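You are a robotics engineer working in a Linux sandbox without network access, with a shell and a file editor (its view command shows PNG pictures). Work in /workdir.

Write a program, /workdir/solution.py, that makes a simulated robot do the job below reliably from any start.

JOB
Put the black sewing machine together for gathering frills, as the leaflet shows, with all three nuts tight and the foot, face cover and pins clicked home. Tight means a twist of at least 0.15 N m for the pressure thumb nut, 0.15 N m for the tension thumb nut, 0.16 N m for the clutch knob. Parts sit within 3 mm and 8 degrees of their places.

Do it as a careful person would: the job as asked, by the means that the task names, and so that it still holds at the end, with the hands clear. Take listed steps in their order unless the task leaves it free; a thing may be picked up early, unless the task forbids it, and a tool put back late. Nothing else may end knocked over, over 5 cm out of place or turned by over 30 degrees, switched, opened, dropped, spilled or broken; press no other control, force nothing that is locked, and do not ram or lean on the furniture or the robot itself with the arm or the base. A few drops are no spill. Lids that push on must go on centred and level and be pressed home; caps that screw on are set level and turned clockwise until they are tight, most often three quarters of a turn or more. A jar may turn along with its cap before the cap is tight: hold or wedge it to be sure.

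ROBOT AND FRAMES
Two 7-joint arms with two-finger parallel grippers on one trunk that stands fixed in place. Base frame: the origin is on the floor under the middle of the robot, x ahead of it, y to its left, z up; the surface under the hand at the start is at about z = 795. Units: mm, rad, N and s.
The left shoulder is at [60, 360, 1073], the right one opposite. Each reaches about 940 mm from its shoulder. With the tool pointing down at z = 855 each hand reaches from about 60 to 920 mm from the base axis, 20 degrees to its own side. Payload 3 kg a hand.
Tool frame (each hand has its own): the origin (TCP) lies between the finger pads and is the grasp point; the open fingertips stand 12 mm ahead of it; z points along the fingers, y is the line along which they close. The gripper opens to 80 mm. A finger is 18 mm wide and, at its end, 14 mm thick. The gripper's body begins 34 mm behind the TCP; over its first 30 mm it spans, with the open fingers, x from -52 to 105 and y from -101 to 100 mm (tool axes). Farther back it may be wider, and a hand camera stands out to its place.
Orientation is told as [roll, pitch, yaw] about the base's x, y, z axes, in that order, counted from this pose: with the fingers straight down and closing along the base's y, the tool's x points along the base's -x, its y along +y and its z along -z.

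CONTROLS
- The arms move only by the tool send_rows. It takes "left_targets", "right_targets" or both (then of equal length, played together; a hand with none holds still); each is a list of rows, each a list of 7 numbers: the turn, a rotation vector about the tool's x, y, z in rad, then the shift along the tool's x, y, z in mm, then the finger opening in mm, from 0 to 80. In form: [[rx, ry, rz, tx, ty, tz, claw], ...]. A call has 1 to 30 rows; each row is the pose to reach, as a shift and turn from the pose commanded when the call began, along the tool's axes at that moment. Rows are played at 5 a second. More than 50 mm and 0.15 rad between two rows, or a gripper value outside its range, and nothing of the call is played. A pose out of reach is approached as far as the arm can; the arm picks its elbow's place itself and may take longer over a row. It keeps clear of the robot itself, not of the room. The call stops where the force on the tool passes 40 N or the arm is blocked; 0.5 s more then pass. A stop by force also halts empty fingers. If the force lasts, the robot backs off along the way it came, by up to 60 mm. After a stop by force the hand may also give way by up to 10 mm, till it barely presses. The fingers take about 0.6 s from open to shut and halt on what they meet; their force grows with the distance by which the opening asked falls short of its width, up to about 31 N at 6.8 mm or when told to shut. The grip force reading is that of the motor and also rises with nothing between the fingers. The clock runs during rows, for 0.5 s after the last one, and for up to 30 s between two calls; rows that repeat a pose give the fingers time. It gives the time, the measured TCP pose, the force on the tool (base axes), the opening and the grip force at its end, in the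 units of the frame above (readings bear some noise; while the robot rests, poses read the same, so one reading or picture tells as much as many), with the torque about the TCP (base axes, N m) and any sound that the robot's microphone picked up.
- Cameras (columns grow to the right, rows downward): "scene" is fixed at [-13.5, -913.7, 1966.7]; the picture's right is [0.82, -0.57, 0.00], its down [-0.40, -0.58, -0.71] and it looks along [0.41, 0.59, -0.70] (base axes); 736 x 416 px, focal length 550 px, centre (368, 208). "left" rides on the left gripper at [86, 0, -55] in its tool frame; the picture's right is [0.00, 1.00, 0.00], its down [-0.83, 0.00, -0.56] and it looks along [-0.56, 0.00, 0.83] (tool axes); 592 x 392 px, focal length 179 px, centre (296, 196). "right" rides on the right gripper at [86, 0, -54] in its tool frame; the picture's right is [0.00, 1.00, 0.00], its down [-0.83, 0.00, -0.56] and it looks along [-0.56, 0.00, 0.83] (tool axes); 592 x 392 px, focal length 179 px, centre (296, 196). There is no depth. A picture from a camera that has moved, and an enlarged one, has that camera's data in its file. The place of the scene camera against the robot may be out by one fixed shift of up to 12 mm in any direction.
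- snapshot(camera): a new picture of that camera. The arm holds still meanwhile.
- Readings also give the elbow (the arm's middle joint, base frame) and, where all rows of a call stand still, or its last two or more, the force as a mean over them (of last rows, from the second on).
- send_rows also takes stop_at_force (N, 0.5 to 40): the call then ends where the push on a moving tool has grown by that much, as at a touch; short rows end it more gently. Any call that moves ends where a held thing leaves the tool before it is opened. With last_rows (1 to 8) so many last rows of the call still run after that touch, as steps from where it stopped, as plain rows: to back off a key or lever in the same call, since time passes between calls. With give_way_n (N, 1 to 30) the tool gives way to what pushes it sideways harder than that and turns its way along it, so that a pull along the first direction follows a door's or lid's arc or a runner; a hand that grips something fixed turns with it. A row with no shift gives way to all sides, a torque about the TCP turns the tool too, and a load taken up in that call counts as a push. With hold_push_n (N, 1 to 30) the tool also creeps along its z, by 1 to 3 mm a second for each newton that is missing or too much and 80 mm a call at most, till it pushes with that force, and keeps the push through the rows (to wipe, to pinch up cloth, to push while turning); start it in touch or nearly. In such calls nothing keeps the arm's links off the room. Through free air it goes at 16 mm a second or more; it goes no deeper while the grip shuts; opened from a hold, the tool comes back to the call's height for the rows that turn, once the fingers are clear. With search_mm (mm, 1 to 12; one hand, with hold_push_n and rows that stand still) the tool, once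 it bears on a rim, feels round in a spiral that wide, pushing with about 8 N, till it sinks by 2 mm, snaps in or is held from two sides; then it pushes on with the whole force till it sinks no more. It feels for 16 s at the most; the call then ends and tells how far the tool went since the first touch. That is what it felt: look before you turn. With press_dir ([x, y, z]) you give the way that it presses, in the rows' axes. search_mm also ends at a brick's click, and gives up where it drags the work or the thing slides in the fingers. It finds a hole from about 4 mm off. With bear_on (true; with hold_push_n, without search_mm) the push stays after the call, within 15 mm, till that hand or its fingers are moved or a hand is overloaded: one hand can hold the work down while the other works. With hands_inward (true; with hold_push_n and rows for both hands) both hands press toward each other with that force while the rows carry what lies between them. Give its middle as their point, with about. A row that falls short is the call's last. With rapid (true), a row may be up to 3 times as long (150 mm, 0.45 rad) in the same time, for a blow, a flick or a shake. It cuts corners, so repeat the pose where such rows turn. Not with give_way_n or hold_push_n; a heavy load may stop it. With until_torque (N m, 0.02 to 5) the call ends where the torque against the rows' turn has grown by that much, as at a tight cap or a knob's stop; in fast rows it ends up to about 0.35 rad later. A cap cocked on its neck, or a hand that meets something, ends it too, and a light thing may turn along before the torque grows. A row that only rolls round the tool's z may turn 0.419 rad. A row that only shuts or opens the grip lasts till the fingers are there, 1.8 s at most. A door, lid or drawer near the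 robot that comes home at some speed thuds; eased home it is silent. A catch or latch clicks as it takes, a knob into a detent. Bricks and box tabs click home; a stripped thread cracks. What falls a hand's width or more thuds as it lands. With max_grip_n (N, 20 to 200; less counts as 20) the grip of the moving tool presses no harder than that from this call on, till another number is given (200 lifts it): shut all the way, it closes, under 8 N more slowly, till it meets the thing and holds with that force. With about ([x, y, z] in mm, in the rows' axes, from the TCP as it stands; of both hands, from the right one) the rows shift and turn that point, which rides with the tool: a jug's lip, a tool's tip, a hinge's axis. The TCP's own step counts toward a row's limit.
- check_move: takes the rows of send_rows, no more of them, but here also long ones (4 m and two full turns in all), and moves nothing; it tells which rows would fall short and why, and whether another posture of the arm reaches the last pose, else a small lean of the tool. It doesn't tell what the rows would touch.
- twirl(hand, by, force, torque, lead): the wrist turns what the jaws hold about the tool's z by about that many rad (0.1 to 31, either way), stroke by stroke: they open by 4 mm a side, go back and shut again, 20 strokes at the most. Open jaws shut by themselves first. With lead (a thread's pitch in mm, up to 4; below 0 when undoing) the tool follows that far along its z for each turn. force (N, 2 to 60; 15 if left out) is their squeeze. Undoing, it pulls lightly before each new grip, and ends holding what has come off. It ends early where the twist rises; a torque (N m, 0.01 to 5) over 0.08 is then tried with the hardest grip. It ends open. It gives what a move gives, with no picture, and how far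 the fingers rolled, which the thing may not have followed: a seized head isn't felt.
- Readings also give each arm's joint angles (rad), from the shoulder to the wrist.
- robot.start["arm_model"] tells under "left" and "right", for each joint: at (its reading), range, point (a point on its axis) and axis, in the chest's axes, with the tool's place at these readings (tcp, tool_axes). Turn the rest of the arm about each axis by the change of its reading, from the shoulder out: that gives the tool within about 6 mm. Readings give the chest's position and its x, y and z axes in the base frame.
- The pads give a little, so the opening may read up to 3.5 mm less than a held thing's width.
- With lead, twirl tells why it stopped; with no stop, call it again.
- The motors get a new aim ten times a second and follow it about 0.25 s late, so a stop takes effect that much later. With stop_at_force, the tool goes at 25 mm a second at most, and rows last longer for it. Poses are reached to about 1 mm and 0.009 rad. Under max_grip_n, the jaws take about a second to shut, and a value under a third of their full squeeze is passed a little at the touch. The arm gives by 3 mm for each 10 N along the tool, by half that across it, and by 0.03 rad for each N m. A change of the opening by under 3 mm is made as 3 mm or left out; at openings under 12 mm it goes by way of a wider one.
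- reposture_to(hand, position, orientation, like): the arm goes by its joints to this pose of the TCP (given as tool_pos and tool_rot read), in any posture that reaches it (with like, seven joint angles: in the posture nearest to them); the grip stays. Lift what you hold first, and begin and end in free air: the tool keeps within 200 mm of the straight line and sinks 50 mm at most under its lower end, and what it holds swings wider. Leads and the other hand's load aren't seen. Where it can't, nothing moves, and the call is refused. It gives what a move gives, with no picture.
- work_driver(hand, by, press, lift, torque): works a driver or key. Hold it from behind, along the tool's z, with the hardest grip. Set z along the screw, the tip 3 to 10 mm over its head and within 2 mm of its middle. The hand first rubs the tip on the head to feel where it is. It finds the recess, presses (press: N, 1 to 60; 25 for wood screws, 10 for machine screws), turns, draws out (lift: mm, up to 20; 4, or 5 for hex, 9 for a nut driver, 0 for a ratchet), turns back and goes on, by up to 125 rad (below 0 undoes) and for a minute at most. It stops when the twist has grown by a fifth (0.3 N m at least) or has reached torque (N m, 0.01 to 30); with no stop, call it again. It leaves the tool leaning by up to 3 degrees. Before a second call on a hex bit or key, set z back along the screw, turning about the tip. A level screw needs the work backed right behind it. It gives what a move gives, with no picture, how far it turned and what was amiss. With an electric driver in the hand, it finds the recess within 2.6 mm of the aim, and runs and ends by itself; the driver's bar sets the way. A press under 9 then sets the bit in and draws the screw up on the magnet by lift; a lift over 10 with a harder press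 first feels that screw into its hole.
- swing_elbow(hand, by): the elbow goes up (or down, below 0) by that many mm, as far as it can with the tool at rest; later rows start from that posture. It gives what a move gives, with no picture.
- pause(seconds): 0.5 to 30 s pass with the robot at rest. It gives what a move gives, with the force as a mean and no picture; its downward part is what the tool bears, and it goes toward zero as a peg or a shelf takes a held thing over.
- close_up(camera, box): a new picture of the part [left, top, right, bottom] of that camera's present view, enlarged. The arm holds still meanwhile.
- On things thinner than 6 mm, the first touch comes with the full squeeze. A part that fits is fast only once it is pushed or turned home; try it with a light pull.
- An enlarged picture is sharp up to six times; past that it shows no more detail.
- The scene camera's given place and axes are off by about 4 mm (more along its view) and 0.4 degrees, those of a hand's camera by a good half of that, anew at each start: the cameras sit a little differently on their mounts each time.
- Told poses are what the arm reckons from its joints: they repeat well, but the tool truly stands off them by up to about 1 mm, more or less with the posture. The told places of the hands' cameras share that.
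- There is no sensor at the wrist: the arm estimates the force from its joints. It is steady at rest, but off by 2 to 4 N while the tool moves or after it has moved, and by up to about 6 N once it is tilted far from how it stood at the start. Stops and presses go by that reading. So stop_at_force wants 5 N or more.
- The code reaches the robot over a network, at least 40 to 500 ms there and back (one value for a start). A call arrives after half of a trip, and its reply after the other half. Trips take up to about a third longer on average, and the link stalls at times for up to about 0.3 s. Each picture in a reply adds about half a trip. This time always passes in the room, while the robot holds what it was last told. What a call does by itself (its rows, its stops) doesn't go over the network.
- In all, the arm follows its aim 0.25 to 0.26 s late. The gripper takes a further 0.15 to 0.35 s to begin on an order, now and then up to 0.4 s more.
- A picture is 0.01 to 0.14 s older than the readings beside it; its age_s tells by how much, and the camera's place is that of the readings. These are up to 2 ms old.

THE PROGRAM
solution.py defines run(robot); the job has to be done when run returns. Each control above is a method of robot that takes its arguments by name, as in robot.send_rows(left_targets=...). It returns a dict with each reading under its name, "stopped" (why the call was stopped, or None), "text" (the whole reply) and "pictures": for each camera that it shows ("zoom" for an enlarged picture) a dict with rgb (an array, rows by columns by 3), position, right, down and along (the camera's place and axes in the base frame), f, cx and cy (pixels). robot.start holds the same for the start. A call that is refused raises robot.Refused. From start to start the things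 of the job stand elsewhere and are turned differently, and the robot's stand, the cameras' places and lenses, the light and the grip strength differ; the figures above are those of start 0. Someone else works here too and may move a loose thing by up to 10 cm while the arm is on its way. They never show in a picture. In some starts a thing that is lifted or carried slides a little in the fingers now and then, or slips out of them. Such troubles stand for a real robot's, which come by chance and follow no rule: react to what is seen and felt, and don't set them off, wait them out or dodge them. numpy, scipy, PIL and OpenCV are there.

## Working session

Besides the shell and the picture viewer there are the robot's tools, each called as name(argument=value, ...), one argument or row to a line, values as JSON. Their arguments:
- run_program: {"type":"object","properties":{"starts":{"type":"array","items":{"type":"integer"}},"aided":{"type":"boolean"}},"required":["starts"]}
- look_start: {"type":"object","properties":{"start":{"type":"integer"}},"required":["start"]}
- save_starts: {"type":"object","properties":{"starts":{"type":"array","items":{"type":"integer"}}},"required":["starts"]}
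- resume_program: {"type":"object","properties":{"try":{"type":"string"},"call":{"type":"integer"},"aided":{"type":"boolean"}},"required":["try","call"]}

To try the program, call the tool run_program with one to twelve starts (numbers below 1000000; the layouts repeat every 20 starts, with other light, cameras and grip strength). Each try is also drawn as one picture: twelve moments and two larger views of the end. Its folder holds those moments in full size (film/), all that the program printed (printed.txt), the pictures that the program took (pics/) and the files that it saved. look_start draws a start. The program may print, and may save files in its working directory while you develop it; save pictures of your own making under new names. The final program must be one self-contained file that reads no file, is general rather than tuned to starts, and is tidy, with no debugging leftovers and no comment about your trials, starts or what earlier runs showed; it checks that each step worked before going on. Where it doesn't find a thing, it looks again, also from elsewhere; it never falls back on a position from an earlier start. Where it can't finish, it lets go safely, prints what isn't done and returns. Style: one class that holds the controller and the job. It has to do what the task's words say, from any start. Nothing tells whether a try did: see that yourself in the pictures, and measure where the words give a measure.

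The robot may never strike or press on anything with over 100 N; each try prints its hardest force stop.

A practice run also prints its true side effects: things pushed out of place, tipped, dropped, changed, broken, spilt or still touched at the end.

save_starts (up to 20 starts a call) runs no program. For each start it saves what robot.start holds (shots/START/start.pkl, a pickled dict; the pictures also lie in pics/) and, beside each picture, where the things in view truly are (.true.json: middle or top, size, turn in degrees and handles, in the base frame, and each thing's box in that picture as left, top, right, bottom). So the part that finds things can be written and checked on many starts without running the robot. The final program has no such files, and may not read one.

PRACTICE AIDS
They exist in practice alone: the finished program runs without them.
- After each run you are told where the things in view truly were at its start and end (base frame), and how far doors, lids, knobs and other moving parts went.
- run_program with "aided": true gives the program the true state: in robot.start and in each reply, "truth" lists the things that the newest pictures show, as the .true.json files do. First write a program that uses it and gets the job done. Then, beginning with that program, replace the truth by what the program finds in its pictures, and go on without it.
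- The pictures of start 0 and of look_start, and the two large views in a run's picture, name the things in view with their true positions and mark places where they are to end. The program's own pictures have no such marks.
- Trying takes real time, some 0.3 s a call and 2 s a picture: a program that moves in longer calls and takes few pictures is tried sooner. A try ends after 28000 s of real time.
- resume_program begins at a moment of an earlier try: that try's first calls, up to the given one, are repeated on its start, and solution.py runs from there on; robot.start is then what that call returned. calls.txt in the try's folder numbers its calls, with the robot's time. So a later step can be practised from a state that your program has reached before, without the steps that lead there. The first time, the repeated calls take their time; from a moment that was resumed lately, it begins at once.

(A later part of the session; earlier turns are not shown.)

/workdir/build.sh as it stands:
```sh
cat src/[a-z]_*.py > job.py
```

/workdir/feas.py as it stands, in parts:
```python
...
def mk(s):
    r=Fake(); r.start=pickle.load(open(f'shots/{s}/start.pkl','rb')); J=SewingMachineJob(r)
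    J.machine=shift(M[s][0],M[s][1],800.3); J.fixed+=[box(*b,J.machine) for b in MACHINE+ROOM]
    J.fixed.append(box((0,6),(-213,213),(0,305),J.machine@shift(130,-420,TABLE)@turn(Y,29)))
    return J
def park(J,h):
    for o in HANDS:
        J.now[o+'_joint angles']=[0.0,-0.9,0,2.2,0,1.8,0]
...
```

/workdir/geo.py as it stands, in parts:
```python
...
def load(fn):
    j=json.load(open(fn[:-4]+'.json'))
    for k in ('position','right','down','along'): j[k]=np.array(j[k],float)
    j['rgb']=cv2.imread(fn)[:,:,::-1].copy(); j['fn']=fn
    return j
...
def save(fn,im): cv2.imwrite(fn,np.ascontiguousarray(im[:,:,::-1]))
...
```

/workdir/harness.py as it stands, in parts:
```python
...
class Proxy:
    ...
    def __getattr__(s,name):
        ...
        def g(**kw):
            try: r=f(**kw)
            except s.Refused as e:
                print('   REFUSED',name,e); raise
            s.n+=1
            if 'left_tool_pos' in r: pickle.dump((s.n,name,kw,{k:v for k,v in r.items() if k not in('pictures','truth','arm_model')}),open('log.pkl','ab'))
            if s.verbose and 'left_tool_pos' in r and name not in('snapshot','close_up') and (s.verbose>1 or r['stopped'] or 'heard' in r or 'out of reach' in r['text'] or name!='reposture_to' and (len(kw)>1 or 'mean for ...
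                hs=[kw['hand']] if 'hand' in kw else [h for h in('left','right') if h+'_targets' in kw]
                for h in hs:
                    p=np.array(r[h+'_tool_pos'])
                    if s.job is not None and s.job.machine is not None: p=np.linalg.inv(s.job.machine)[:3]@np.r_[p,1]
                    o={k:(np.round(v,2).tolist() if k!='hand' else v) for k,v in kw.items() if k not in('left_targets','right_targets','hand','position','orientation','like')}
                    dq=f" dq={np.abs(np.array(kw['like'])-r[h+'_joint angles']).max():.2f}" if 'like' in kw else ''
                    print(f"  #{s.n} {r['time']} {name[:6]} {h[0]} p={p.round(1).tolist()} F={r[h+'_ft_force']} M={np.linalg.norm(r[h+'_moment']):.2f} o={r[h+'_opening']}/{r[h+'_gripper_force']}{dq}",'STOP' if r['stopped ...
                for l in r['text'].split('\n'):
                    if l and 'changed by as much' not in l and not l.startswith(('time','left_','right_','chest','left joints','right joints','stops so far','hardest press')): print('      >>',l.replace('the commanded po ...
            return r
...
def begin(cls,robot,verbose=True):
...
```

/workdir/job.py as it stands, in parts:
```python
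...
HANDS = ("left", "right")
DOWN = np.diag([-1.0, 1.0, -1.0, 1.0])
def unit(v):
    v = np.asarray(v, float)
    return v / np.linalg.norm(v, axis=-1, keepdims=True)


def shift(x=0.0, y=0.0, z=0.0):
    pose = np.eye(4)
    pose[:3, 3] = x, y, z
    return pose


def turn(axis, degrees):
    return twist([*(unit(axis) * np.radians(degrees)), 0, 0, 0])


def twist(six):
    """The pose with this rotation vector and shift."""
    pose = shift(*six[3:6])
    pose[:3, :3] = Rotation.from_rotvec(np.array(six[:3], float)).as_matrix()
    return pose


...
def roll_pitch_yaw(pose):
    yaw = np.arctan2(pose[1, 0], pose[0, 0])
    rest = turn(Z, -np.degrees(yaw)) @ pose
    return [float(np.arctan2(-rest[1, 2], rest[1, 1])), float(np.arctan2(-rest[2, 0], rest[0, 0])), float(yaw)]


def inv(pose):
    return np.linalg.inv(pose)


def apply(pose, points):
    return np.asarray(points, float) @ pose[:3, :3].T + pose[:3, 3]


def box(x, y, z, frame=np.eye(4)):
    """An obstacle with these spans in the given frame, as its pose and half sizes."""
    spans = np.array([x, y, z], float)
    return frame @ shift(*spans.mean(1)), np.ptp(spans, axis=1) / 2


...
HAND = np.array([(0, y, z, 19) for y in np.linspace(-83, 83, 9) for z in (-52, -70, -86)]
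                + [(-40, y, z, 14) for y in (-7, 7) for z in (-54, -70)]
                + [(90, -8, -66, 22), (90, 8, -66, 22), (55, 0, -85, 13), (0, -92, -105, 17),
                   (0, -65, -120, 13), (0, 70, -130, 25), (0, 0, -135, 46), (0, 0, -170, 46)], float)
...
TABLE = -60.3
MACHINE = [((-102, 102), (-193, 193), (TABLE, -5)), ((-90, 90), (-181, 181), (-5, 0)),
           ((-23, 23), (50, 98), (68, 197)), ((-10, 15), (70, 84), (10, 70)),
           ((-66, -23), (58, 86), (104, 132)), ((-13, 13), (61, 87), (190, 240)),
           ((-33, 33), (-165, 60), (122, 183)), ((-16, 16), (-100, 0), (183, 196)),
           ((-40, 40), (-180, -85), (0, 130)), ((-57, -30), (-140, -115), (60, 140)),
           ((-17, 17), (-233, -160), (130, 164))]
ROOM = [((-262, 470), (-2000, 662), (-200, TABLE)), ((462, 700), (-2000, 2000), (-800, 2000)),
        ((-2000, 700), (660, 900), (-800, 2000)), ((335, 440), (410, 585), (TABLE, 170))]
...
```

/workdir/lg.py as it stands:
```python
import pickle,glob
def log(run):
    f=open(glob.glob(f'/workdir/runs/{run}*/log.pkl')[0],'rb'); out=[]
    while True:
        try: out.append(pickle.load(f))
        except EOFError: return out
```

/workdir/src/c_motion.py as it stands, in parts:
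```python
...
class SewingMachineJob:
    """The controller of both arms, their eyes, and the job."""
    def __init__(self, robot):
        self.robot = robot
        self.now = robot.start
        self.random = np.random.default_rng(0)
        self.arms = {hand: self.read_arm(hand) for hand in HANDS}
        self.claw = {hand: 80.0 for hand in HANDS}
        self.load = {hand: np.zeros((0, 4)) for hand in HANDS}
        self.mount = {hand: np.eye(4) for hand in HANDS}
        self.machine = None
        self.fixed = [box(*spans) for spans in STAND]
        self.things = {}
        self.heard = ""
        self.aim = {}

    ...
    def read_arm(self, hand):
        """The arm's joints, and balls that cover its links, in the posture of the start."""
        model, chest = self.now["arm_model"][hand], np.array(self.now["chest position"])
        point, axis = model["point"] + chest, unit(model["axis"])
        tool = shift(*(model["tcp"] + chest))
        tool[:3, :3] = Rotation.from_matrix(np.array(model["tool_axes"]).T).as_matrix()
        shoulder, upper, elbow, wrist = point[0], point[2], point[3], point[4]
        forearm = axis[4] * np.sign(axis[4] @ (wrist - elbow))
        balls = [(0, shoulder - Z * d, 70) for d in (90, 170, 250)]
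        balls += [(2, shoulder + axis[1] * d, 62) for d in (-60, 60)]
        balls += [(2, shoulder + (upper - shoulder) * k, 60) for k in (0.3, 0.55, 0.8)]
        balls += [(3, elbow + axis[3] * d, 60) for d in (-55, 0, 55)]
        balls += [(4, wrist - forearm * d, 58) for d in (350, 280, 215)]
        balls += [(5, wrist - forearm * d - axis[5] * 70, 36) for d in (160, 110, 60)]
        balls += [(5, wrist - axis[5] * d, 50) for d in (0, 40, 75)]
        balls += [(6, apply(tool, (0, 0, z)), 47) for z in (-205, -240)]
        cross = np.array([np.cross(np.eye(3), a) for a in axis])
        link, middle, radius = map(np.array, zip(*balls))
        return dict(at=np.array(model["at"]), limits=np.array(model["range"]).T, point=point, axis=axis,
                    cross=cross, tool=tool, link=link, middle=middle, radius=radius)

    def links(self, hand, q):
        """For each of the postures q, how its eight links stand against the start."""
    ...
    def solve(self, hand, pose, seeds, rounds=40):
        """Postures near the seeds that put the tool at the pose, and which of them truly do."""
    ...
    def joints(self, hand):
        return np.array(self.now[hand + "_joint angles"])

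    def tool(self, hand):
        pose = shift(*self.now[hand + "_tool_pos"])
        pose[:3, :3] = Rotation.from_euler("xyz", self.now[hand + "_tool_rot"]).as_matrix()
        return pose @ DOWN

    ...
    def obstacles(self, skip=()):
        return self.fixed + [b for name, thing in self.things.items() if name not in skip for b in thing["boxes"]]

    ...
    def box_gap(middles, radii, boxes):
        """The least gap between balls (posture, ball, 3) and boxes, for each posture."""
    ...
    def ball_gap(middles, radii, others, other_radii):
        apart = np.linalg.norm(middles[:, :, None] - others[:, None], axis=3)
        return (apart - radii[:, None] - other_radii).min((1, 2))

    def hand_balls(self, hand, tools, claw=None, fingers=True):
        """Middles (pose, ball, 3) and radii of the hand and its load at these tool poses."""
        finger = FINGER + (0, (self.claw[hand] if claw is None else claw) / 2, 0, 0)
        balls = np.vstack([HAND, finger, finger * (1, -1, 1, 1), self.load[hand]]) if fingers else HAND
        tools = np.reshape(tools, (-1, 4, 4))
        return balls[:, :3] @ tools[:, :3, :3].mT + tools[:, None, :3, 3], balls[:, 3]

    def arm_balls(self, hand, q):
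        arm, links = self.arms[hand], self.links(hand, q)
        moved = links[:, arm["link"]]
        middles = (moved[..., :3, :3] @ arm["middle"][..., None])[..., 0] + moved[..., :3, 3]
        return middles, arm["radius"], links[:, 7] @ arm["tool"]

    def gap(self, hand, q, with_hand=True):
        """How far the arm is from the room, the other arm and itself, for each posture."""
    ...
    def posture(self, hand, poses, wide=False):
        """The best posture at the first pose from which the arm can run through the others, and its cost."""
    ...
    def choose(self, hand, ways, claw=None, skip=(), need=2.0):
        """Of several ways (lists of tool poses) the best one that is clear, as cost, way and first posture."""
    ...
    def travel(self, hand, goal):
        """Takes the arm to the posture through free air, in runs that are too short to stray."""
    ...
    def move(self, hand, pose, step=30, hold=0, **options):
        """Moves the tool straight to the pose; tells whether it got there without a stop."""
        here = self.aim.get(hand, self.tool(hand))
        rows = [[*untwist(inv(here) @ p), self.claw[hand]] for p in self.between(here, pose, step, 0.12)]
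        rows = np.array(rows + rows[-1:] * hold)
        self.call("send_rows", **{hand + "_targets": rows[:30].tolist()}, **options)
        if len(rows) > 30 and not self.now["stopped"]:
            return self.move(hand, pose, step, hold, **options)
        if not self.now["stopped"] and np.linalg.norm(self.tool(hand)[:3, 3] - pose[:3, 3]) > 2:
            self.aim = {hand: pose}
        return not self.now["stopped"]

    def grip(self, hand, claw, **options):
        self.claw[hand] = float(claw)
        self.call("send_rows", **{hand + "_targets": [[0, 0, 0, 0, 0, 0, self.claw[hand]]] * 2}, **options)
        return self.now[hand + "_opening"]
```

View /workdir/v/a.png

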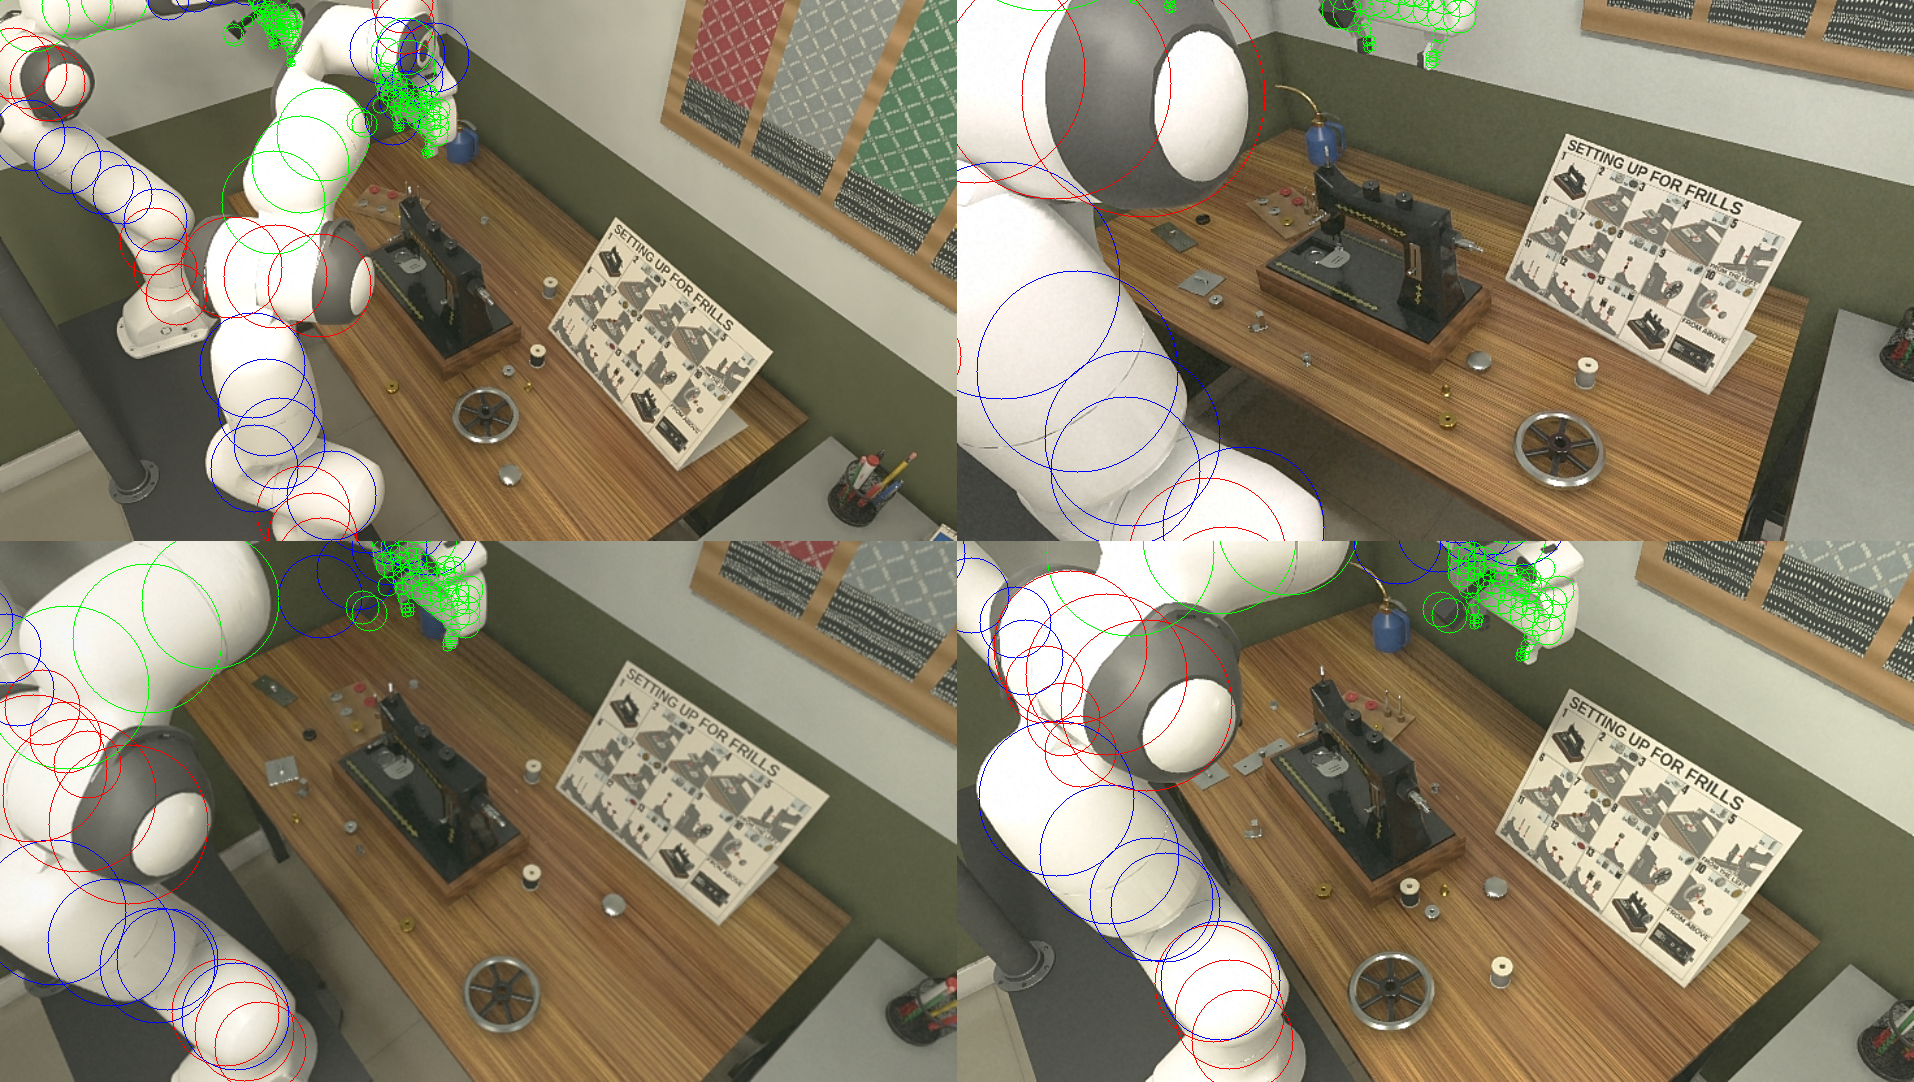

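```bash
cd /workdir; sed -i 's/wrist - forearm \* d - axis\[5\] \* 70, 36/wrist - forearm * d + axis[5] * 70, 36/; s/balls += \[(5, wrist - axis\[5\] \* d, 50) for d in (0, 40, 75)\]/balls += [(5, wrist + axis[5] * d, 50) for d in (0, 40, 75)]/' src/c_motion.py; sh build.sh; python - <<'E'
from feas import *
from lg import *
from geo import *
import glob
J=mk(0)
for h in HANDS: print(h,J.arms[h]['at']); print(np.c_[J.arms[h]['axis'],J.arms[h]['point']])
L=log('016_start40')
for n,name,kw,r in L: print(n,name,r['left_joint angles'],r['left_tool_pos'],r['left_elbow'],r['right_joint angles'])
q=np.array(L[-1][3]['left_joint angles']); print(apply(J.links('left',q)[0,3],J.arms['left']['point'][3]))
from PIL import Image
fs=sorted(glob.glob('runs/016_start40/film/*')); print(fs)
im=Image.open('runs/016_start40/film.png'); print(im.size)
im=im.crop((0,im.size[1]*0.55,im.size[0],im.size[1])); im.save('v/a.png')
E
```

```text
left [-0.24 -0.48 -0.05  2.14 -0.02  1.48 -0.29]
[[   0.      0.     -1.     60.1   360.   1073.  ]
 [  -0.24    0.97    0.     60.1   360.   1073.  ]
 [   0.44    0.11   -0.89  -80.4   324.9  1353.8 ]
 [  -0.29    0.96   -0.02  -10.4   346.7  1391.6 ]
 [  -0.95   -0.28    0.09  363.    459.1  1438.6 ]
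 [  -0.28    0.96    0.    363.    459.1  1438.6 ]
 [   0.     -0.      1.    447.4   484.1  1331.6 ]]
right [ 0.62  0.01  0.08  1.55 -0.    1.58  0.71]
[[   0.      0.      1.     60.1  -360.   1073.  ]
 [  -0.58    0.81    0.     60.1  -360.   1073.  ]
 [   0.01    0.01    1.     63.4  -357.6  1389.  ]
 [  -0.65    0.76    0.    126.3  -304.1  1387.9 ]
 [   0.76    0.65    0.01  418.1   -55.9  1474.4 ]
 [  -0.65    0.76    0.    418.1   -55.9  1474.4 ]
 [   0.      0.     -1.    485.1     1.2  1367.5 ]]
1 reposture_to [-0.115, -0.476, -0.061, 2.229, -0.03, 1.389, -0.166] [461.7, 438.1, 1196.3] [-12.0, 356.9, 1392.1] [0.0, -0.901, -0.002, 2.199, 0.002, 1.801, -0.002]
2 reposture_to [-0.003, -0.899, 0.002, 2.199, 0.002, 1.801, 0.003] [307.7, 359.7, 1313.4] [-136.0, 359.0, 1333.8] [0.002, -0.899, -0.002, 2.197, 0.0, 1.801, -0.002]
3 send_rows [-0.002, -0.899, 0.002, 2.197, 0.002, 1.803, 0.002] [307.9, 359.7, 1313.3] [-136.0, 359.0, 1333.8] [0.002, -0.899, -0.002, 2.197, 0.0, 1.801, -0.002]
4 reposture_to [-0.646, 0.569, 1.225, 1.532, -0.536, 1.417, 0.607] [677.8, 174.3, 1130.4] [261.0, 414.8, 1324.0] [0.002, -0.899, -0.002, 2.197, 0.0, 1.801, -0.002]
5 reposture_to [-0.51, 0.927, 0.92, 1.745, -0.904, 0.953, 0.812] [687.9, 182.5, 833.3] [338.9, 440.9, 1223.0] [0.002, -0.899, -0.002, 2.197, 0.0, 1.801, -0.002]
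[ 338.91  440.73 1222.68]
['runs/016_start40/film/00_0s.png', 'runs/016_start40/film/01_0s.png', 'runs/016_start40/film/02_0s.png', 'runs/016_start40/film/03_6s.png', 'runs/016_start40/film/04_6s.png', 'runs/016_start40/film/05_6s.png', 'runs/016_start40/film/06_6s.png', 'runs/016_start40/film/07_6s.png', 'runs/016_start40/film/08_6s.png', 'runs/016_start40/film/09_11s.png', 'runs/016_start40/film/10_11s.png', 'runs/016_start40/film/11_11s.png']
(1280, 1000)
```

View /workdir/v/a.png

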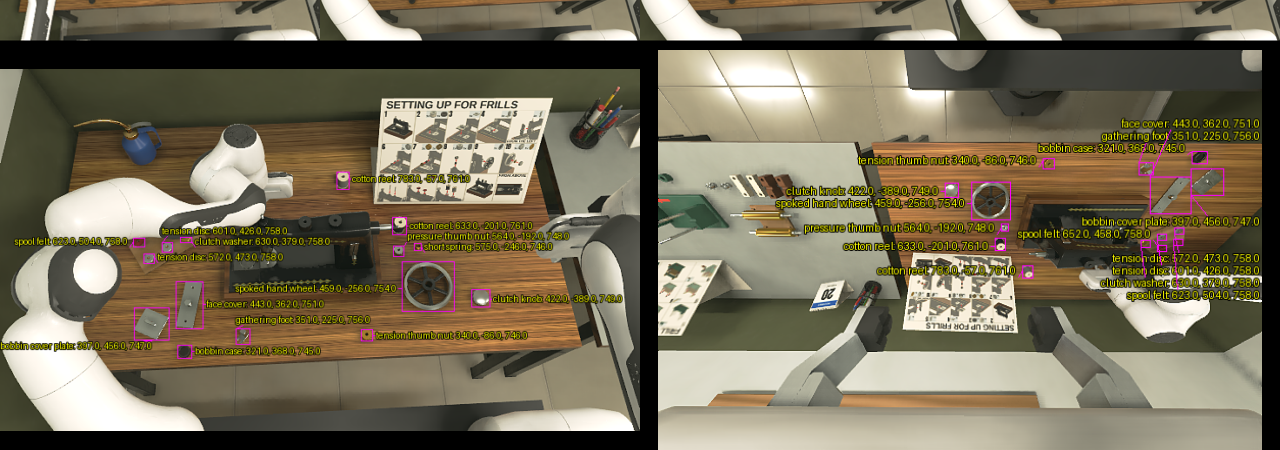

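```bash
cd /workdir; python - <<'E'
s=open('src/c_motion.py').read()
s=s.replace("        balls = [(0, shoulder - Z * d, 70)","        inner = axis[5] * (1 if hand == \"right\" else -1)\n        balls = [(0, shoulder - Z * d, 70)")
s=s.replace("forearm * d + axis[5] * 70, 36","forearm * d + inner * 70, 36").replace("(5, wrist + axis[5] * d, 50)","(5, wrist + inner * d, 50)")
open('src/c_motion.py','w').write(s)
E
sh build.sh; cat > feas5.py <<'E'
from feas import *
from lg import *
J=mk(0); park(J,0)
q=np.array(log('016_start40')[-1][3]['left_joint angles']); print('contact gap',J.gap('left',q,False))
for s in (8,11,17,10,9,15,12,1,0,3,7,19):
  for h in HANDS:
    J=mk(s); park(J,h); J.claw[h]=14; out=[]
    for th in (60,57,54):
        G=shift(-12,0,22)@turn(Y,-th)@DOWN
        q,c=J.posture(h,[J.machine@shift(-70,77.3,0)@G,J.machine@shift(-5,77.3,0)@G],True); out.append(f'{c:.1f} {q}')
    print(s,h,*out)
E
time python feas5.py
```

```text
contact gap [-10.16]
8 left inf None inf None inf None
8 right inf None inf None inf None
11 left inf None inf None inf None
11 right 2.3 [ 1.7   1.32 -0.84  1.19 -0.4   0.66  1.79] 2.0 [ 1.67  1.29 -0.8   1.19 -0.38  0.66  1.74] 1.4 [ 1.58  1.21 -0.64  1.18 -0.53  0.69  1.78]
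17 left inf None inf None inf None
17 right 1.4 [ 1.69  1.27 -0.89  1.38 -0.43  0.48  1.8 ] 1.4 [ 1.66  1.25 -0.85  1.38 -0.4   0.48  1.74] 1.4 [ 1.61  1.19 -0.78  1.37 -0.44  0.49  1.72]
10 left 1.9 [-0.91 -0.57  1.96  2.79 -2.17  0.53 -2.91] 2.2 [ 2.25  0.59 -1.22  2.77 -2.22  0.45 -2.88] 2.0 [-0.89 -0.61  1.89  2.75 -2.29  0.37 -2.83]
10 right inf None inf None inf None
9 left 1.4 [ 1.58  0.31 -0.5   2.63 -1.91  0.82 -3.34] 1.6 [ 1.89  0.39 -0.83  2.61 -1.88  0.64 -3.32] 1.8 [-1.01 -0.55  2.05  2.59 -1.86  0.4  -3.27]
9 right 2.6 [ 1.55  0.44 -0.38  2.39 -1.69  0.81 -3.51] 3.0 [ 1.78  0.49 -0.64  2.38 -1.62  0.64 -3.53] 3.5 [ 1.91  0.53 -0.79  2.38 -1.55  0.51 -3.57]
15 left 1.9 [-0.93 -0.57  1.96  2.78 -2.17  0.54 -2.91] 2.2 [ 2.19  0.53 -1.2   2.78 -2.21  0.5  -2.94] 2.1 [-0.98 -0.49  1.93  2.77 -2.24  0.46 -2.97]
15 right inf None inf None inf None
12 left 1.4 [ 1.58  0.32 -0.5   2.62 -1.9   0.81 -3.34] 1.6 [ 1.89  0.4  -0.82  2.6  -1.87  0.63 -3.33] 1.8 [-1.   -0.57  2.05  2.58 -1.84  0.38 -3.27]
12 right 2.6 [ 1.56  0.44 -0.4   2.4  -1.7   0.8  -3.5 ] 3.0 [ 1.79  0.49 -0.66  2.39 -1.63  0.63 -3.52] 3.5 [ 1.93  0.54 -0.82  2.39 -1.56  0.49 -3.56]
1 left 2.2 [-1.25 -0.46  2.04  2.8  -2.47  0.68 -2.86] 2.3 [ 0.45  0.14  0.14  2.85 -2.48  0.88 -3.27] 2.3 [ 0.69  0.13 -0.11  2.83 -2.48  0.78 -3.27]
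1 right inf None inf None inf None
0 left 1.3 [ 0.56  0.26  0.08  2.66 -2.39  0.89 -3.33] 1.5 [ 1.07  0.28 -0.42  2.63 -2.39  0.72 -3.25] 1.5 [ 0.75  0.24 -0.14  2.62 -2.38  0.7  -3.35]
0 right inf None inf None 5.9 [ 2.02  1.12 -1.06  2.09 -0.29  0.09  1.74]
3 left 1.5 [ 1.42  0.72 -0.72  2.07 -2.02  0.41 -3.37] 1.6 [ 1.53  0.82 -0.88  2.03 -1.99  0.23 -3.31] 1.8 [ 1.52  0.82 -0.9   2.02 -1.96  0.16 -3.35]
3 right 1.4 [ 1.39  0.7  -0.7   2.08 -2.04  0.43 -3.37] 1.6 [ 1.52  0.8  -0.87  2.04 -2.02  0.24 -3.3 ] 1.8 [ 1.45  0.75 -0.81  2.04 -1.98  0.23 -3.4 ]
7 left 2.4 [ 1.91  0.85 -1.    2.2  -1.63  0.29 -3.45] 2.8 [ 1.84  0.78 -0.94  2.2  -1.64  0.3  -3.51] 3.5 [ 1.83  0.77 -0.96  2.19 -1.59  0.24 -3.57]
7 right 1.4 [ 1.36  0.42 -0.52  2.45 -2.1   0.7  -3.33] 1.5 [ 1.4   0.42 -0.58  2.44 -2.1   0.61 -3.35] 1.8 [ 1.42  0.43 -0.63  2.42 -2.09  0.53 -3.37]
19 left 1.3 [ 0.61  0.4  -0.1   2.38 -2.49  0.73 -3.35] 1.5 [ 0.92  0.44 -0.42  2.34 -2.49  0.57 -3.25] 1.6 [ 0.69  0.4  -0.22  2.34 -2.47  0.55 -3.37]
19 right 2.9 [-1.29 -1.33  2.05  1.9  -0.11  0.03  1.6 ] 2.9 [-1.31 -1.29  2.09  1.9   0.08  0.03  1.39] 2.9 [-0.09  1.43  1.26  1.85 -2.45  1.49  1.93]
real	0m9.357s
user	0m9.162s
sys	0m0.371s
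```

```bash
cd /workdir; cat > feas6.py <<'E'
from feas import *
def parts(J,hand,q):
    link = J.arms[hand]["link"]; arm, radii, tools = J.arm_balls(hand, q); body, body_radii = J.hand_balls(hand, tools, fingers=False)
    outer = np.hstack([arm[:, link >= 5], body]), np.r_[radii[link >= 5], body_radii]
    fore = (link == 4) | (link == 5) & (radii < 40)
    return np.array([J.box_gap(arm[:, link > 2], radii[link > 2], J.obstacles()),J.ball_gap(*outer, arm[:, link <= 2], radii[link <= 2]),J.ball_gap(body[:, :len(HAND) - 2], body_radii[:len(HAND) - 2], arm[:, fore], radii[fore])]).T
s=8
for h in HANDS:
  for th in (60,56,52,48):
    J=mk(s); park(J,h); lo,hi=J.arms[h]['limits'].copy()
    G=shift(-12,0,22)@turn(Y,-th)@DOWN
    J.arms[h]['limits']=J.arms[h]['limits']+np.array([[-.45],[.45]])
    q,good=J.solve(h,J.machine@shift(-5,77.3,0)@G,J.random.uniform(lo,hi,(1500,7)),60); q=q[good]
    if not len(q): print(h,th,'none'); continue
    room=np.minimum(q-lo,hi-q).min(1); g=parts(J,h,q)
    sc=np.minimum(room*100,g.min(1)); print(h,th,len(q))
    for k in np.argsort(-sc)[[0,1,5,20]]: print('   ',q[k],room[k].round(2),g[k].round(0))
E
python feas6.py
```

```text
left 60 588
    [ 2.29 -0.23 -2.55  2.79  2.92  0.86 -3.25] -0.06 [ 61.  99. 110.]
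    [-0.95  0.25  0.68  2.79  2.92  0.85 -3.28] -0.06 [ 61.  99. 109.]
    [-0.99  0.26  0.71  2.78  2.92  0.85 -3.29] -0.06 [ 61.  99. 108.]
    [ 2.01 -0.3  -2.31  2.78  2.93  0.84 -3.35] -0.06 [ 61.  99. 105.]
left 56 612
    [-2.05 -0.42  2.05  2.79  2.91  0.87 -2.66] -0.05 [ 58.  91. 142.]
    [-2.05 -0.43  2.05  2.79  2.91  0.87 -2.65] -0.05 [ 58.  91. 142.]
    [ 1.08  0.42 -1.08  2.79  2.91  0.86 -2.66] -0.05 [ 58.  91. 142.]
    [ 0.74  0.26 -0.82  2.78  2.92  0.82 -2.87] -0.05 [ 57. 100. 131.]
left 52 590
    [-1.79 -0.7   1.93  2.78  2.84  0.85 -2.29] 0.02 [ 45.  90. 140.]
    [-1.8  -0.68  1.93  2.78  2.84  0.85 -2.31] 0.02 [ 45.  90. 142.]
    [ 1.36  0.71 -1.21  2.78  2.84  0.86 -2.28] 0.02 [ 45.  90. 140.]
    [ 1.29  0.6  -1.2   2.77  2.84  0.82 -2.4 ] 0.02 [ 46.  90. 146.]
left 48 596
    [-1.68 -0.87  1.9   2.78  2.74  0.85 -2.04] 0.12 [ 37.  94. 128.]
    [-1.69 -0.85  1.9   2.77  2.74  0.84 -2.06] 0.12 [ 37.  93. 130.]
    [ 1.43  0.82 -1.24  2.77  2.74  0.83 -2.09] 0.12 [ 37.  93. 131.]
    [-2.13  1.56  1.07  2.76 -2.75  0.8   1.03] 0.12 [ 60.  88. 113.]
right 60 none
right 56 none
right 52 none
right 48 none
```

```bash
cd /workdir; cat > truth.py <<'E'
import json,glob,numpy as np,pickle
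def truth(s):
    T={}
    for f in glob.glob(f'/workdir/shots/{s}/pics/*.true.json'):
        d=json.load(open(f)); d=d['things'] if isinstance(d,dict) else d
        for t in d: T[(t['name'],tuple(t['centre']))]=t
    return list(T.values())
E
python - <<'E'
from truth import *
np.set_printoptions(precision=1,suppress=True,linewidth=170)
print(json.load(open('shots/0/pics/000_scene.true.json'))[0] if isinstance(json.load(open('shots/0/pics/000_scene.true.json')),list) else str(json.load(open('shots/0/pics/000_scene.true.json')))[:600])
M=pickle.load(open('M.pkl','rb')); M[9]=(440,-29,0)
names=set()
for s in range(20):
    T=truth(s); names|={t['name'] for t in T}
    w=[t for t in T if t['name']=='clutch washer']
    if not w: print(s,'no washer',len(T)); continue
    w=w[0]; a=np.radians(w['yaw']); R=np.array([[np.cos(a),np.sin(a)],[-np.sin(a),np.cos(a)]])
    print(s,len(T),w['yaw'],(np.array(w['centre'][:2])-M[s][:2]).round(0),[(t['name'][:3],*(R@(np.array(t['centre'][:2])-w['centre'][:2])).round(0).astype(int).tolist()) for t in sorted(T,key=lambda t:t['name']) if t['name'] in('tension disc','spool felt') or 'pin' in t['name']])
print(names)
E
cat ba.py lay.py
```

```text
{'time_s': 0.0, 'things': [{'name': 'bobbin case', 'centre': [321.0, 368.0, 745.0], 'size': [31.0, 31.0, 11.0], 'yaw': 137.0, 'tilt': 0, 'foot_top_z': [740.0, 751.0]}, {'name': 'wound bobbin', 'centre': [806.0, 244.0, 746.0], 'size': [19.0, 20.0, 12.0], 'yaw': -155.0, 'tilt': 0, 'foot_top_z': [740.0, 751.0], 'box': [370, 166, 376, 173]}, {'name': 'bobbin cover plate', 'centre': [397.0, 456.0, 747.0], 'size': [67.0, 63.0, 14.0], 'yaw': 64.0, 'tilt': 0, 'foot_top_z': [740.0, 754.0]}, {'name': 'tension disc', 'centre': [572.0, 473.0, 758.0], 'size': [26.0, 26.0, 4.0], 'yaw': -58.0, 'tilt': 0, 'fo
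0 16 -58.0 [ 91. 309.] [('spo', -110, 60), ('spo', -55, 61), ('ten', -110, 1), ('ten', -55, 0)]
1 16 -90.0 [ 31. 277.] [('spo', -110, 60), ('spo', -55, 60), ('ten', -110, 0), ('ten', -55, 0)]
2 16 -57.0 [146. 297.] [('spo', -110, 61), ('spo', -55, 61), ('ten', -111, 0), ('ten', -56, 0)]
3 16 -106.0 [ 88. 304.] [('spo', -110, 61), ('spo', -55, 60), ('ten', -110, 1), ('ten', -55, 1)]
4 16 -118.0 [ 99. 300.] [('spo', -109, 61), ('spo', -55, 60), ('ten', -110, 0), ('ten', -55, 0)]
5 16 -73.0 [ 61. 273.] [('spo', -110, 60), ('spo', -55, 60), ('ten', -110, 0), ('ten', -54, 0)]
6 16 -108.0 [121. 256.] [('spo', -111, 59), ('spo', -55, 60), ('ten', -110, -1), ('ten', -55, -1)]
7 16 -98.0 [ 16. 278.] [('spo', -109, 60), ('spo', -55, 60), ('ten', -109, 1), ('ten', -55, 0)]
8 16 -75.0 [165. 223.] [('spo', -110, 60), ('spo', -54, 60), ('ten', -110, -1), ('ten', -55, 0)]
9 16 -102.0 [ 62. 315.] [('spo', -110, 60), ('spo', -55, 60), ('ten', -109, 0), ('ten', -55, 1)]
10 16 -82.0 [ 27. 267.] [('spo', -110, 61), ('spo', -54, 60), ('ten', -110, 0), ('ten', -54, 1)]
11 16 -96.0 [ 85. 259.] [('spo', -111, 60), ('spo', -56, 61), ('ten', -111, -1), ('ten', -55, 0)]
12 16 -68.0 [154. 182.] [('spo', -109, 60), ('spo', -55, 60), ('ten', -110, 0), ('ten', -55, 1)]
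13 16 -71.0 [158. 218.] [('spo', -109, 60), ('spo', -54, 60), ('ten', -110, 0), ('ten', -55, 0)]
14 16 -88.0 [ 43. 300.] [('spo', -110, 60), ('spo', -55, 60), ('ten', -110, 0), ('ten', -55, 0)]
15 16 -95.0 [-41. 325.] [('spo', -110, 61), ('spo', -55, 60), ('ten', -110, 0), ('ten', -55, 0)]
16 16 -115.0 [ 37. 302.] [('spo', -110, 59), ('spo', -55, 59), ('ten', -110, -1), ('ten', -55, 0)]
17 16 -70.0 [157. 177.] [('spo', -110, 60), ('spo', -56, 60), ('ten', -111, 0), ('ten', -55, 0)]
18 16 -88.0 [-10. 271.] [('spo', -111, 60), ('spo', -56, 60), ('ten', -110, 0), ('ten', -55, 0)]
19 16 -83.0 [ 34. 301.] [('spo', -111, 59), ('spo', -55, 59), ('ten', -110, -1), ('ten', -54, 0)]
{'bobbin cover plate', 'short spring', 'face cover', 'pressure thumb nut', 'spool felt', 'spoked hand wheel', 'tension disc', 'gathering foot', 'long spring', 'clutch washer', 'wound bobbin', 'tension thumb nut', 'cotton reel', 'bobbin case'}
from geo import *
from scipy.optimize import least_squares
from scipy.spatial.transform import Rotation as Rot
from scipy import ndimage as ndi
def rv(v): return Rot.from_rotvec(v).as_matrix()
def corr(p,c):
    C=np.column_stack([p['right'],p['down'],p['along']]); u,_,vt=np.linalg.svd(C); C=u@vt
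    q=dict(p); q['position']=p['position']+C@c[3:]; C=C@rv(c[:3]); q['right'],q['down'],q['along']=C.T
    return q
def diamonds(p,z=799):
    s=3; W,H=1500,900
    im=rect(p,[540,80,z],[0,-1,0],[-1,0,0],W,H,s).astype(np.float32)
    y=(im[...,0]+im[...,1])/2-im[...,2]
    i,j=np.meshgrid(np.arange(-24,25)/s,np.arange(-24,25)/s)
    d=abs(i)+abs(j)
    T=cv2.GaussianBlur((((d<6.8)&(d>3.4))|(np.hypot(abs(i)-8.2,j)<1.6)).astype(np.float32),(0,0),1.5)
    m=cv2.matchTemplate(y,T,cv2.TM_CCOEFF_NORMED)
    pk=np.argwhere((m==ndi.maximum_filter(m,25))&(m>0.8)); out=[]
    for a,b in pk:
        if not(0<a<m.shape[0]-1 and 0<b<m.shape[1]-1): continue
        if im[a:a+49,b:b+49].sum(2).min()==0 or y[a:a+49,b:b+49].std()<5: continue
        da=(m[a-1,b]-m[a+1,b])/2/(m[a-1,b]-2*m[a,b]+m[a+1,b]); db=(m[a,b-1]-m[a,b+1])/2/(m[a,b-1]-2*m[a,b]+m[a,b+1])
        X=np.array([540-(a+da+24-H/2)/s,80-(b+db+24-W/2)/s,z]); out.append((X,proj(p,X)))
    return out
if __name__=='__main__':
    P={int(f[-12:-9]):load(f) for f in glob.glob('runs/004_start0/pics/*zoom.png')}
    obs=[]
    for k in (25,28,30,32,35,40,43,45,67,69,73,75,78):
        ds=diamonds(P[k]); n=0
        for X,uv in ds:
            side=0 if abs(X[0]-468)<6 else 1 if abs(X[0]-613)<6 else -1
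            i=round((231-X[1])/16.3)
            if side>=0: obs.append((k,side,i,uv)); n+=1
        print(k,len(ds),n,[(round(X[0]),round(X[1])) for X,uv in ds][:4])
    ks=sorted(set(o[0] for o in obs))
    def cams(x,k): return corr(corr(P[k],x[6:12] if k<38 else x[12:18]),x[18+6*ks.index(k):24+6*ks.index(k)])
    def res(x,w):
        r=[]
        for k in ks:
            o=[a for a in obs if a[0]==k]; c=cams(x,k)
            X=np.array([[(a[1]-.5)*x[4],-a[2]*x[5],0] for a in o])@rv([0,0,x[3]]).T+x[:3]
            r.append((proj(c,X)-np.array([a[3] for a in o])).ravel()/0.3)
        sg=np.array([.004]*3+[2]*3)
        return np.concatenate(r+[x[6:12]/sg,x[12:18]/sg,(x[18:].reshape(-1,6)/np.array([.001]*3+[.4]*3)/w).ravel()])
    for w in (0.01,1):
        x0=np.r_[540,231,799,0,145,16.3,np.zeros(12+6*len(ks))]
        s=least_squares(res,x0,args=(w,),loss='soft_l1',x_scale='jac'); x=s.x
        np.set_printoptions(precision=3,suppress=True,linewidth=150)
        print(x[:6],x[6:12],x[12:18],'rms px',0.3*np.median(abs(s.fun[:2*len(obs)]))*1.48)
    print(x[18:].reshape(-1,6)*[1000,1000,1000,1,1,1])
    pickle.dump({k:(cams(x,k) if k in ks else corr(P[k],x[6:12] if k<38 else x[12:18])) for k in P},open('P0.pkl','wb'))
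from geo import *
ims=[];M={}
for s in range(20):
    d=pickle.load(open(f'shots/{s}/start.pkl','rb'))['pictures']
    best=(0,)
    acc=0
    for c in ('left','right'):
        im=rect(d[c],[550,50,800.3],[0,-1,0],[-1,0,0],1000,600,1).astype(np.float32)
        y=np.clip((im[...,1]-im[...,2])-1.0*np.maximum(0,im[...,0]-im[...,1]-8),0,40)*(im.sum(2)<450)
        dark=(im.max(2)<90)&(im.max(2)>0)&(im[...,0]<im[...,1]+12)
        acc=acc+y*cv2.blur(dark.astype(np.float32),(1,25))
    for a in np.arange(-8,8.1,0.5):
        T=np.zeros((240,420),np.float32)
        for sx in (-71.5,71.5):
            cv2.line(T,(210-167,int(120+sx)),(210+70,int(120+sx)),1,7)
        T=cv2.warpAffine(T,cv2.getRotationMatrix2D((210,120),a,1),(420,240))
        m=cv2.matchTemplate(acc.astype(np.float32),T,cv2.TM_CCOEFF_NORMED); k=np.unravel_index(m.argmax(),m.shape)
        if m.max()>best[0]: best=(m.max(),550-(k[0]+120-300),50-(k[1]+210-500),a)
    print(s,np.round(best,2)); M[s]=best[1:]
    a=rect(d['right'],[best[1]+80,best[2]-30,740],[0,-1,0],[-1,0,0],490,290,0.33)
    ims.append(a)
pickle.dump(M,open('M.pkl','wb'))
save('v/a.png',sheet(ims[:18],3,list(range(20))))
```

```bash
cd /workdir; cat > src/d_eyes.py <<'E'

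    # ---------------------------------------------------------------- seeing

    def shoot(self, hand, point, span):
        """An enlarged picture that is so many mm high round the point."""
        whole = self.robot.start["pictures"][hand]
        middle = np.array([whole["cx"], whole["cy"]])
        local = apply(inv(self.tool(hand) @ self.lens[hand]), point)
        half = middle * np.clip(whole["f"] * span / 2 / local[2] / middle[1], 1 / 6, 1)
        centre = np.clip(middle + whole["f"] * local[:2] / local[2], half, 2 * middle - half)
        zoom = self.robot.close_up(camera=hand, box=[*map(float, centre - half), *map(float, centre + half)])
        zoom = zoom["pictures"]["zoom"]
        return dict(hand=hand, rgb=np.asarray(zoom["rgb"], np.float32), told=camera_pose(zoom), f=zoom["f"],
                    pose=camera_pose(zoom) @ self.mount[hand], centre=np.array([zoom["cx"], zoom["cy"]]) - 0.5)

    def face(self, hand, point, offsets, rolls=range(0, 360, 45)):
        """Brings the camera to the first of these offsets from the point that it can take, looking at it."""
        for offset in offsets:
            along = -unit(offset)
            right = unit(np.cross(along, X + Z))
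            camera = shift(*np.add(point, offset))
            camera[:3, :3] = np.c_[right, np.cross(along, right), along]
            ways = [[camera @ turn(Z, roll) @ turn(X, -15) @ inv(self.lens[hand])] for roll in rolls]
            cost, _, q = self.choose(hand, ways, need=20)
            if cost < 8:
                self.travel(hand, q)
                return True
        return False
E
python - <<'E'
s=open('/workdir/src/a_head.py').read()
s+='''

def camera_pose(picture):
    pose = shift(*picture["position"])
    pose[:3, :3] = Rotation.from_matrix(np.c_[picture["right"], picture["down"], picture["along"]]).as_matrix()
    return pose


def project(view, points):
    local = apply(inv(view["pose"]), points)
    return view["centre"] + view["f"] * local[..., :2] / np.maximum(local[..., 2:], 1)


def sample(view, points, image=None):
    """What the view shows at these points (rows, columns, 3); not a number outside its picture."""
    pixels = project(view, points).astype(np.float32)
    return cv2.remap(view["rgb"] if image is None else image, pixels, None, cv2.INTER_LINEAR,
                     borderValue=(np.nan,) * 3)
'''
open('/workdir/src/a_head.py','w').write(s)
s=open('/workdir/src/c_motion.py').read()
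s=s.replace("        self.machine = None\n","        self.lens = {hand: inv(self.tool(hand)) @ camera_pose(self.now[\"pictures\"][hand]) for hand in HANDS}\n        self.machine = None\n")
open('/workdir/src/c_motion.py','w').write(s)
E
sh build.sh
cat > collect.py <<'E'
from job import *
from harness import *
from truth import truth
M=pickle.load(open('/workdir/M.pkl','rb')); M[9]=(440,-29,0)
PARK=np.array([0,-0.9,0,2.2,0,1.8,0])
CAL={'left':[((-71,60,0),(-30,0,240),(0,)),((-71,60,0),(-50,30,230),(90,-90)),((0,130,0),(0,70,270),(0,90,180,270)),((-71,60,0),(-170,0,150),range(0,360,45)),((-71,100,0),(-50,170,150),range(0,360,45)),((-71,60,0),(-30,0,240),(180,135,225))],
 'right':[((-71,30,0),(-30,0,240),(0,)),((-71,30,0),(-50,-30,230),(90,-90)),((0,0,0),(-10,0,370),(0,90,180,270)),((-71,30,0),(-170,0,150),range(0,360,45)),((-71,0,0),(-90,-160,150),range(0,360,45)),((-71,30,0),(-30,0,240),(180,135,225))]}
SURVEY=[('left',-110,400),('left',170,390),('left',190,90),('left',-140,90),('right',-140,-160),('right',170,-200),('right',-60,-450)]
def collect(robot,k,near=False):
    J=begin(SewingMachineJob,robot,0); s=k%20; V=[]
    def keep(tag,v,**o): v=dict(v,tag=tag,**o); v['rgb']=v['rgb'].astype(np.uint8); V.append(v); pickle.dump(V,open('views.pkl','wb'))
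    J.fixed.append(box((200,1500),(-1500,1500),(0,1045)))
    for h in HANDS: J.travel(h,PARK)
    print('face',J.face('right',(540,90,800),[(-90,-60,520)]))
    keep('coarse',J.shoot('right',(540,90,800),520))
    J.fixed.pop()
    J.machine=Mm=shift(M[s][0],M[s][1],800.3); J.fixed+=[box(*b,J.machine) for b in MACHINE+ROOM]
    J.fixed.append(box((60,460),(-690,-150),(TABLE,210),Mm))
    T=[t for t in truth(s)]
    for h in ('right','left'):
        for p,o,r in CAL[h]:
            t=time.time(); ok=J.face(h,apply(Mm,p),[o],r); print(h,p,o,ok,J.now['time'])
            if ok: keep('cal',J.shoot(h,apply(Mm,p),190))
        for hh,x,y in SURVEY:
            if hh!=h: continue
            p=apply(Mm,(x,y,TABLE)); toward=unit(np.r_[J.arms[h]['point'][0][:2]-p[:2],0])
            ok=J.face(h,p,[Z*430+toward*d for d in (0,50,100,150)]); print(h,x,y,ok,apply(inv(Mm),(J.tool(h)@J.lens[h])[:3,3]).round(),J.now['time'])
            if not ok: continue
            keep('wide',J.shoot(h,p,440),at=(x,y))
            for t in T:
                c=apply(inv(Mm),t['centre']); near_=min(SURVEY,key=lambda a:np.hypot(a[1]-c[0],a[2]-c[1]))
                if near_==(hh,x,y) and t['name'] not in('spool felt','tension disc'): keep('part',J.shoot(h,t['centre'],170),name=t['name'],truth=t)
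        J.travel(h,PARK)
E
cat > solution.py <<'E'
import sys; sys.path.insert(0,'/workdir')
from collect import *
def run(robot):
  collect(robot,int(os.getcwd().split('start')[-1]))
E
cat > fake.py <<'E'
"""A kinematic stand-in for the robot, to try the planner offline."""
from job import *
import pickle,copy
class Fake:
    class Refused(Exception): pass
    def __init__(s,k):
        s.start=pickle.load(open(f'/workdir/shots/{k%20}/start.pkl','rb')); s.now=dict(s.start); s.J=SewingMachineJob(s); s.calls=0
    def set(s,h,q,dt):
        P=s.J.links(h,q)[0,7]@s.J.arms[h]['tool']; s.calls+=1
        s.now=dict(s.now); s.now.update({h+'_joint angles':list(q),h+'_tool_pos':list(P[:3,3]),h+'_tool_rot':roll_pitch_yaw(P@DOWN),'time':round(s.now['time']+dt,1),'stopped':None}); s.J.now=s.now; return s.now
    def reposture_to(s,hand,position,orientation,like): return s.set(hand,np.array(like),1+np.abs(np.array(like)-s.J.joints(hand)).max()*1.3)
    def send_rows(s,**k):
        h='left' if 'left_targets' in k else 'right'; P=s.J.tool(h); q=s.J.joints(h)
        for r in k[h+'_targets']: q=s.J.solve(h,P@twist(r[:6]),q,4)[0][0]
        s.now=dict(s.now); s.now[h+'_opening']=r[6]
        return s.set(h,q,0.8+0.2*len(k[h+'_targets']))
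    def close_up(s,camera,box):
        p=dict(s.start['pictures'][camera]); C=s.J.tool(camera)@s.J.lens[camera]
        p.update(position=C[:3,3],right=C[:3,0],down=C[:3,1],along=C[:3,2]); return dict(pictures=dict(zoom=p))
E
mkdir -p /tmp/w; cd /tmp/w; time PYTHONPATH=/workdir python - <<'E'
from collect import *
from fake import Fake
for k in (0,8,7,3): print('==',k); collect(Fake(k),k)
E
```

```text
Traceback (most recent call last):
  File "<stdin>", line 1, in <module>
  File "/workdir/collect.py", line 1, in <module>
    from job import *
  File "/workdir/job.py", line 6, in <module>
    import cv2
ModuleNotFoundError: No module named 'cv2'

real	0m0.054s
user	0m0.039s
sys	0m0.013s
```

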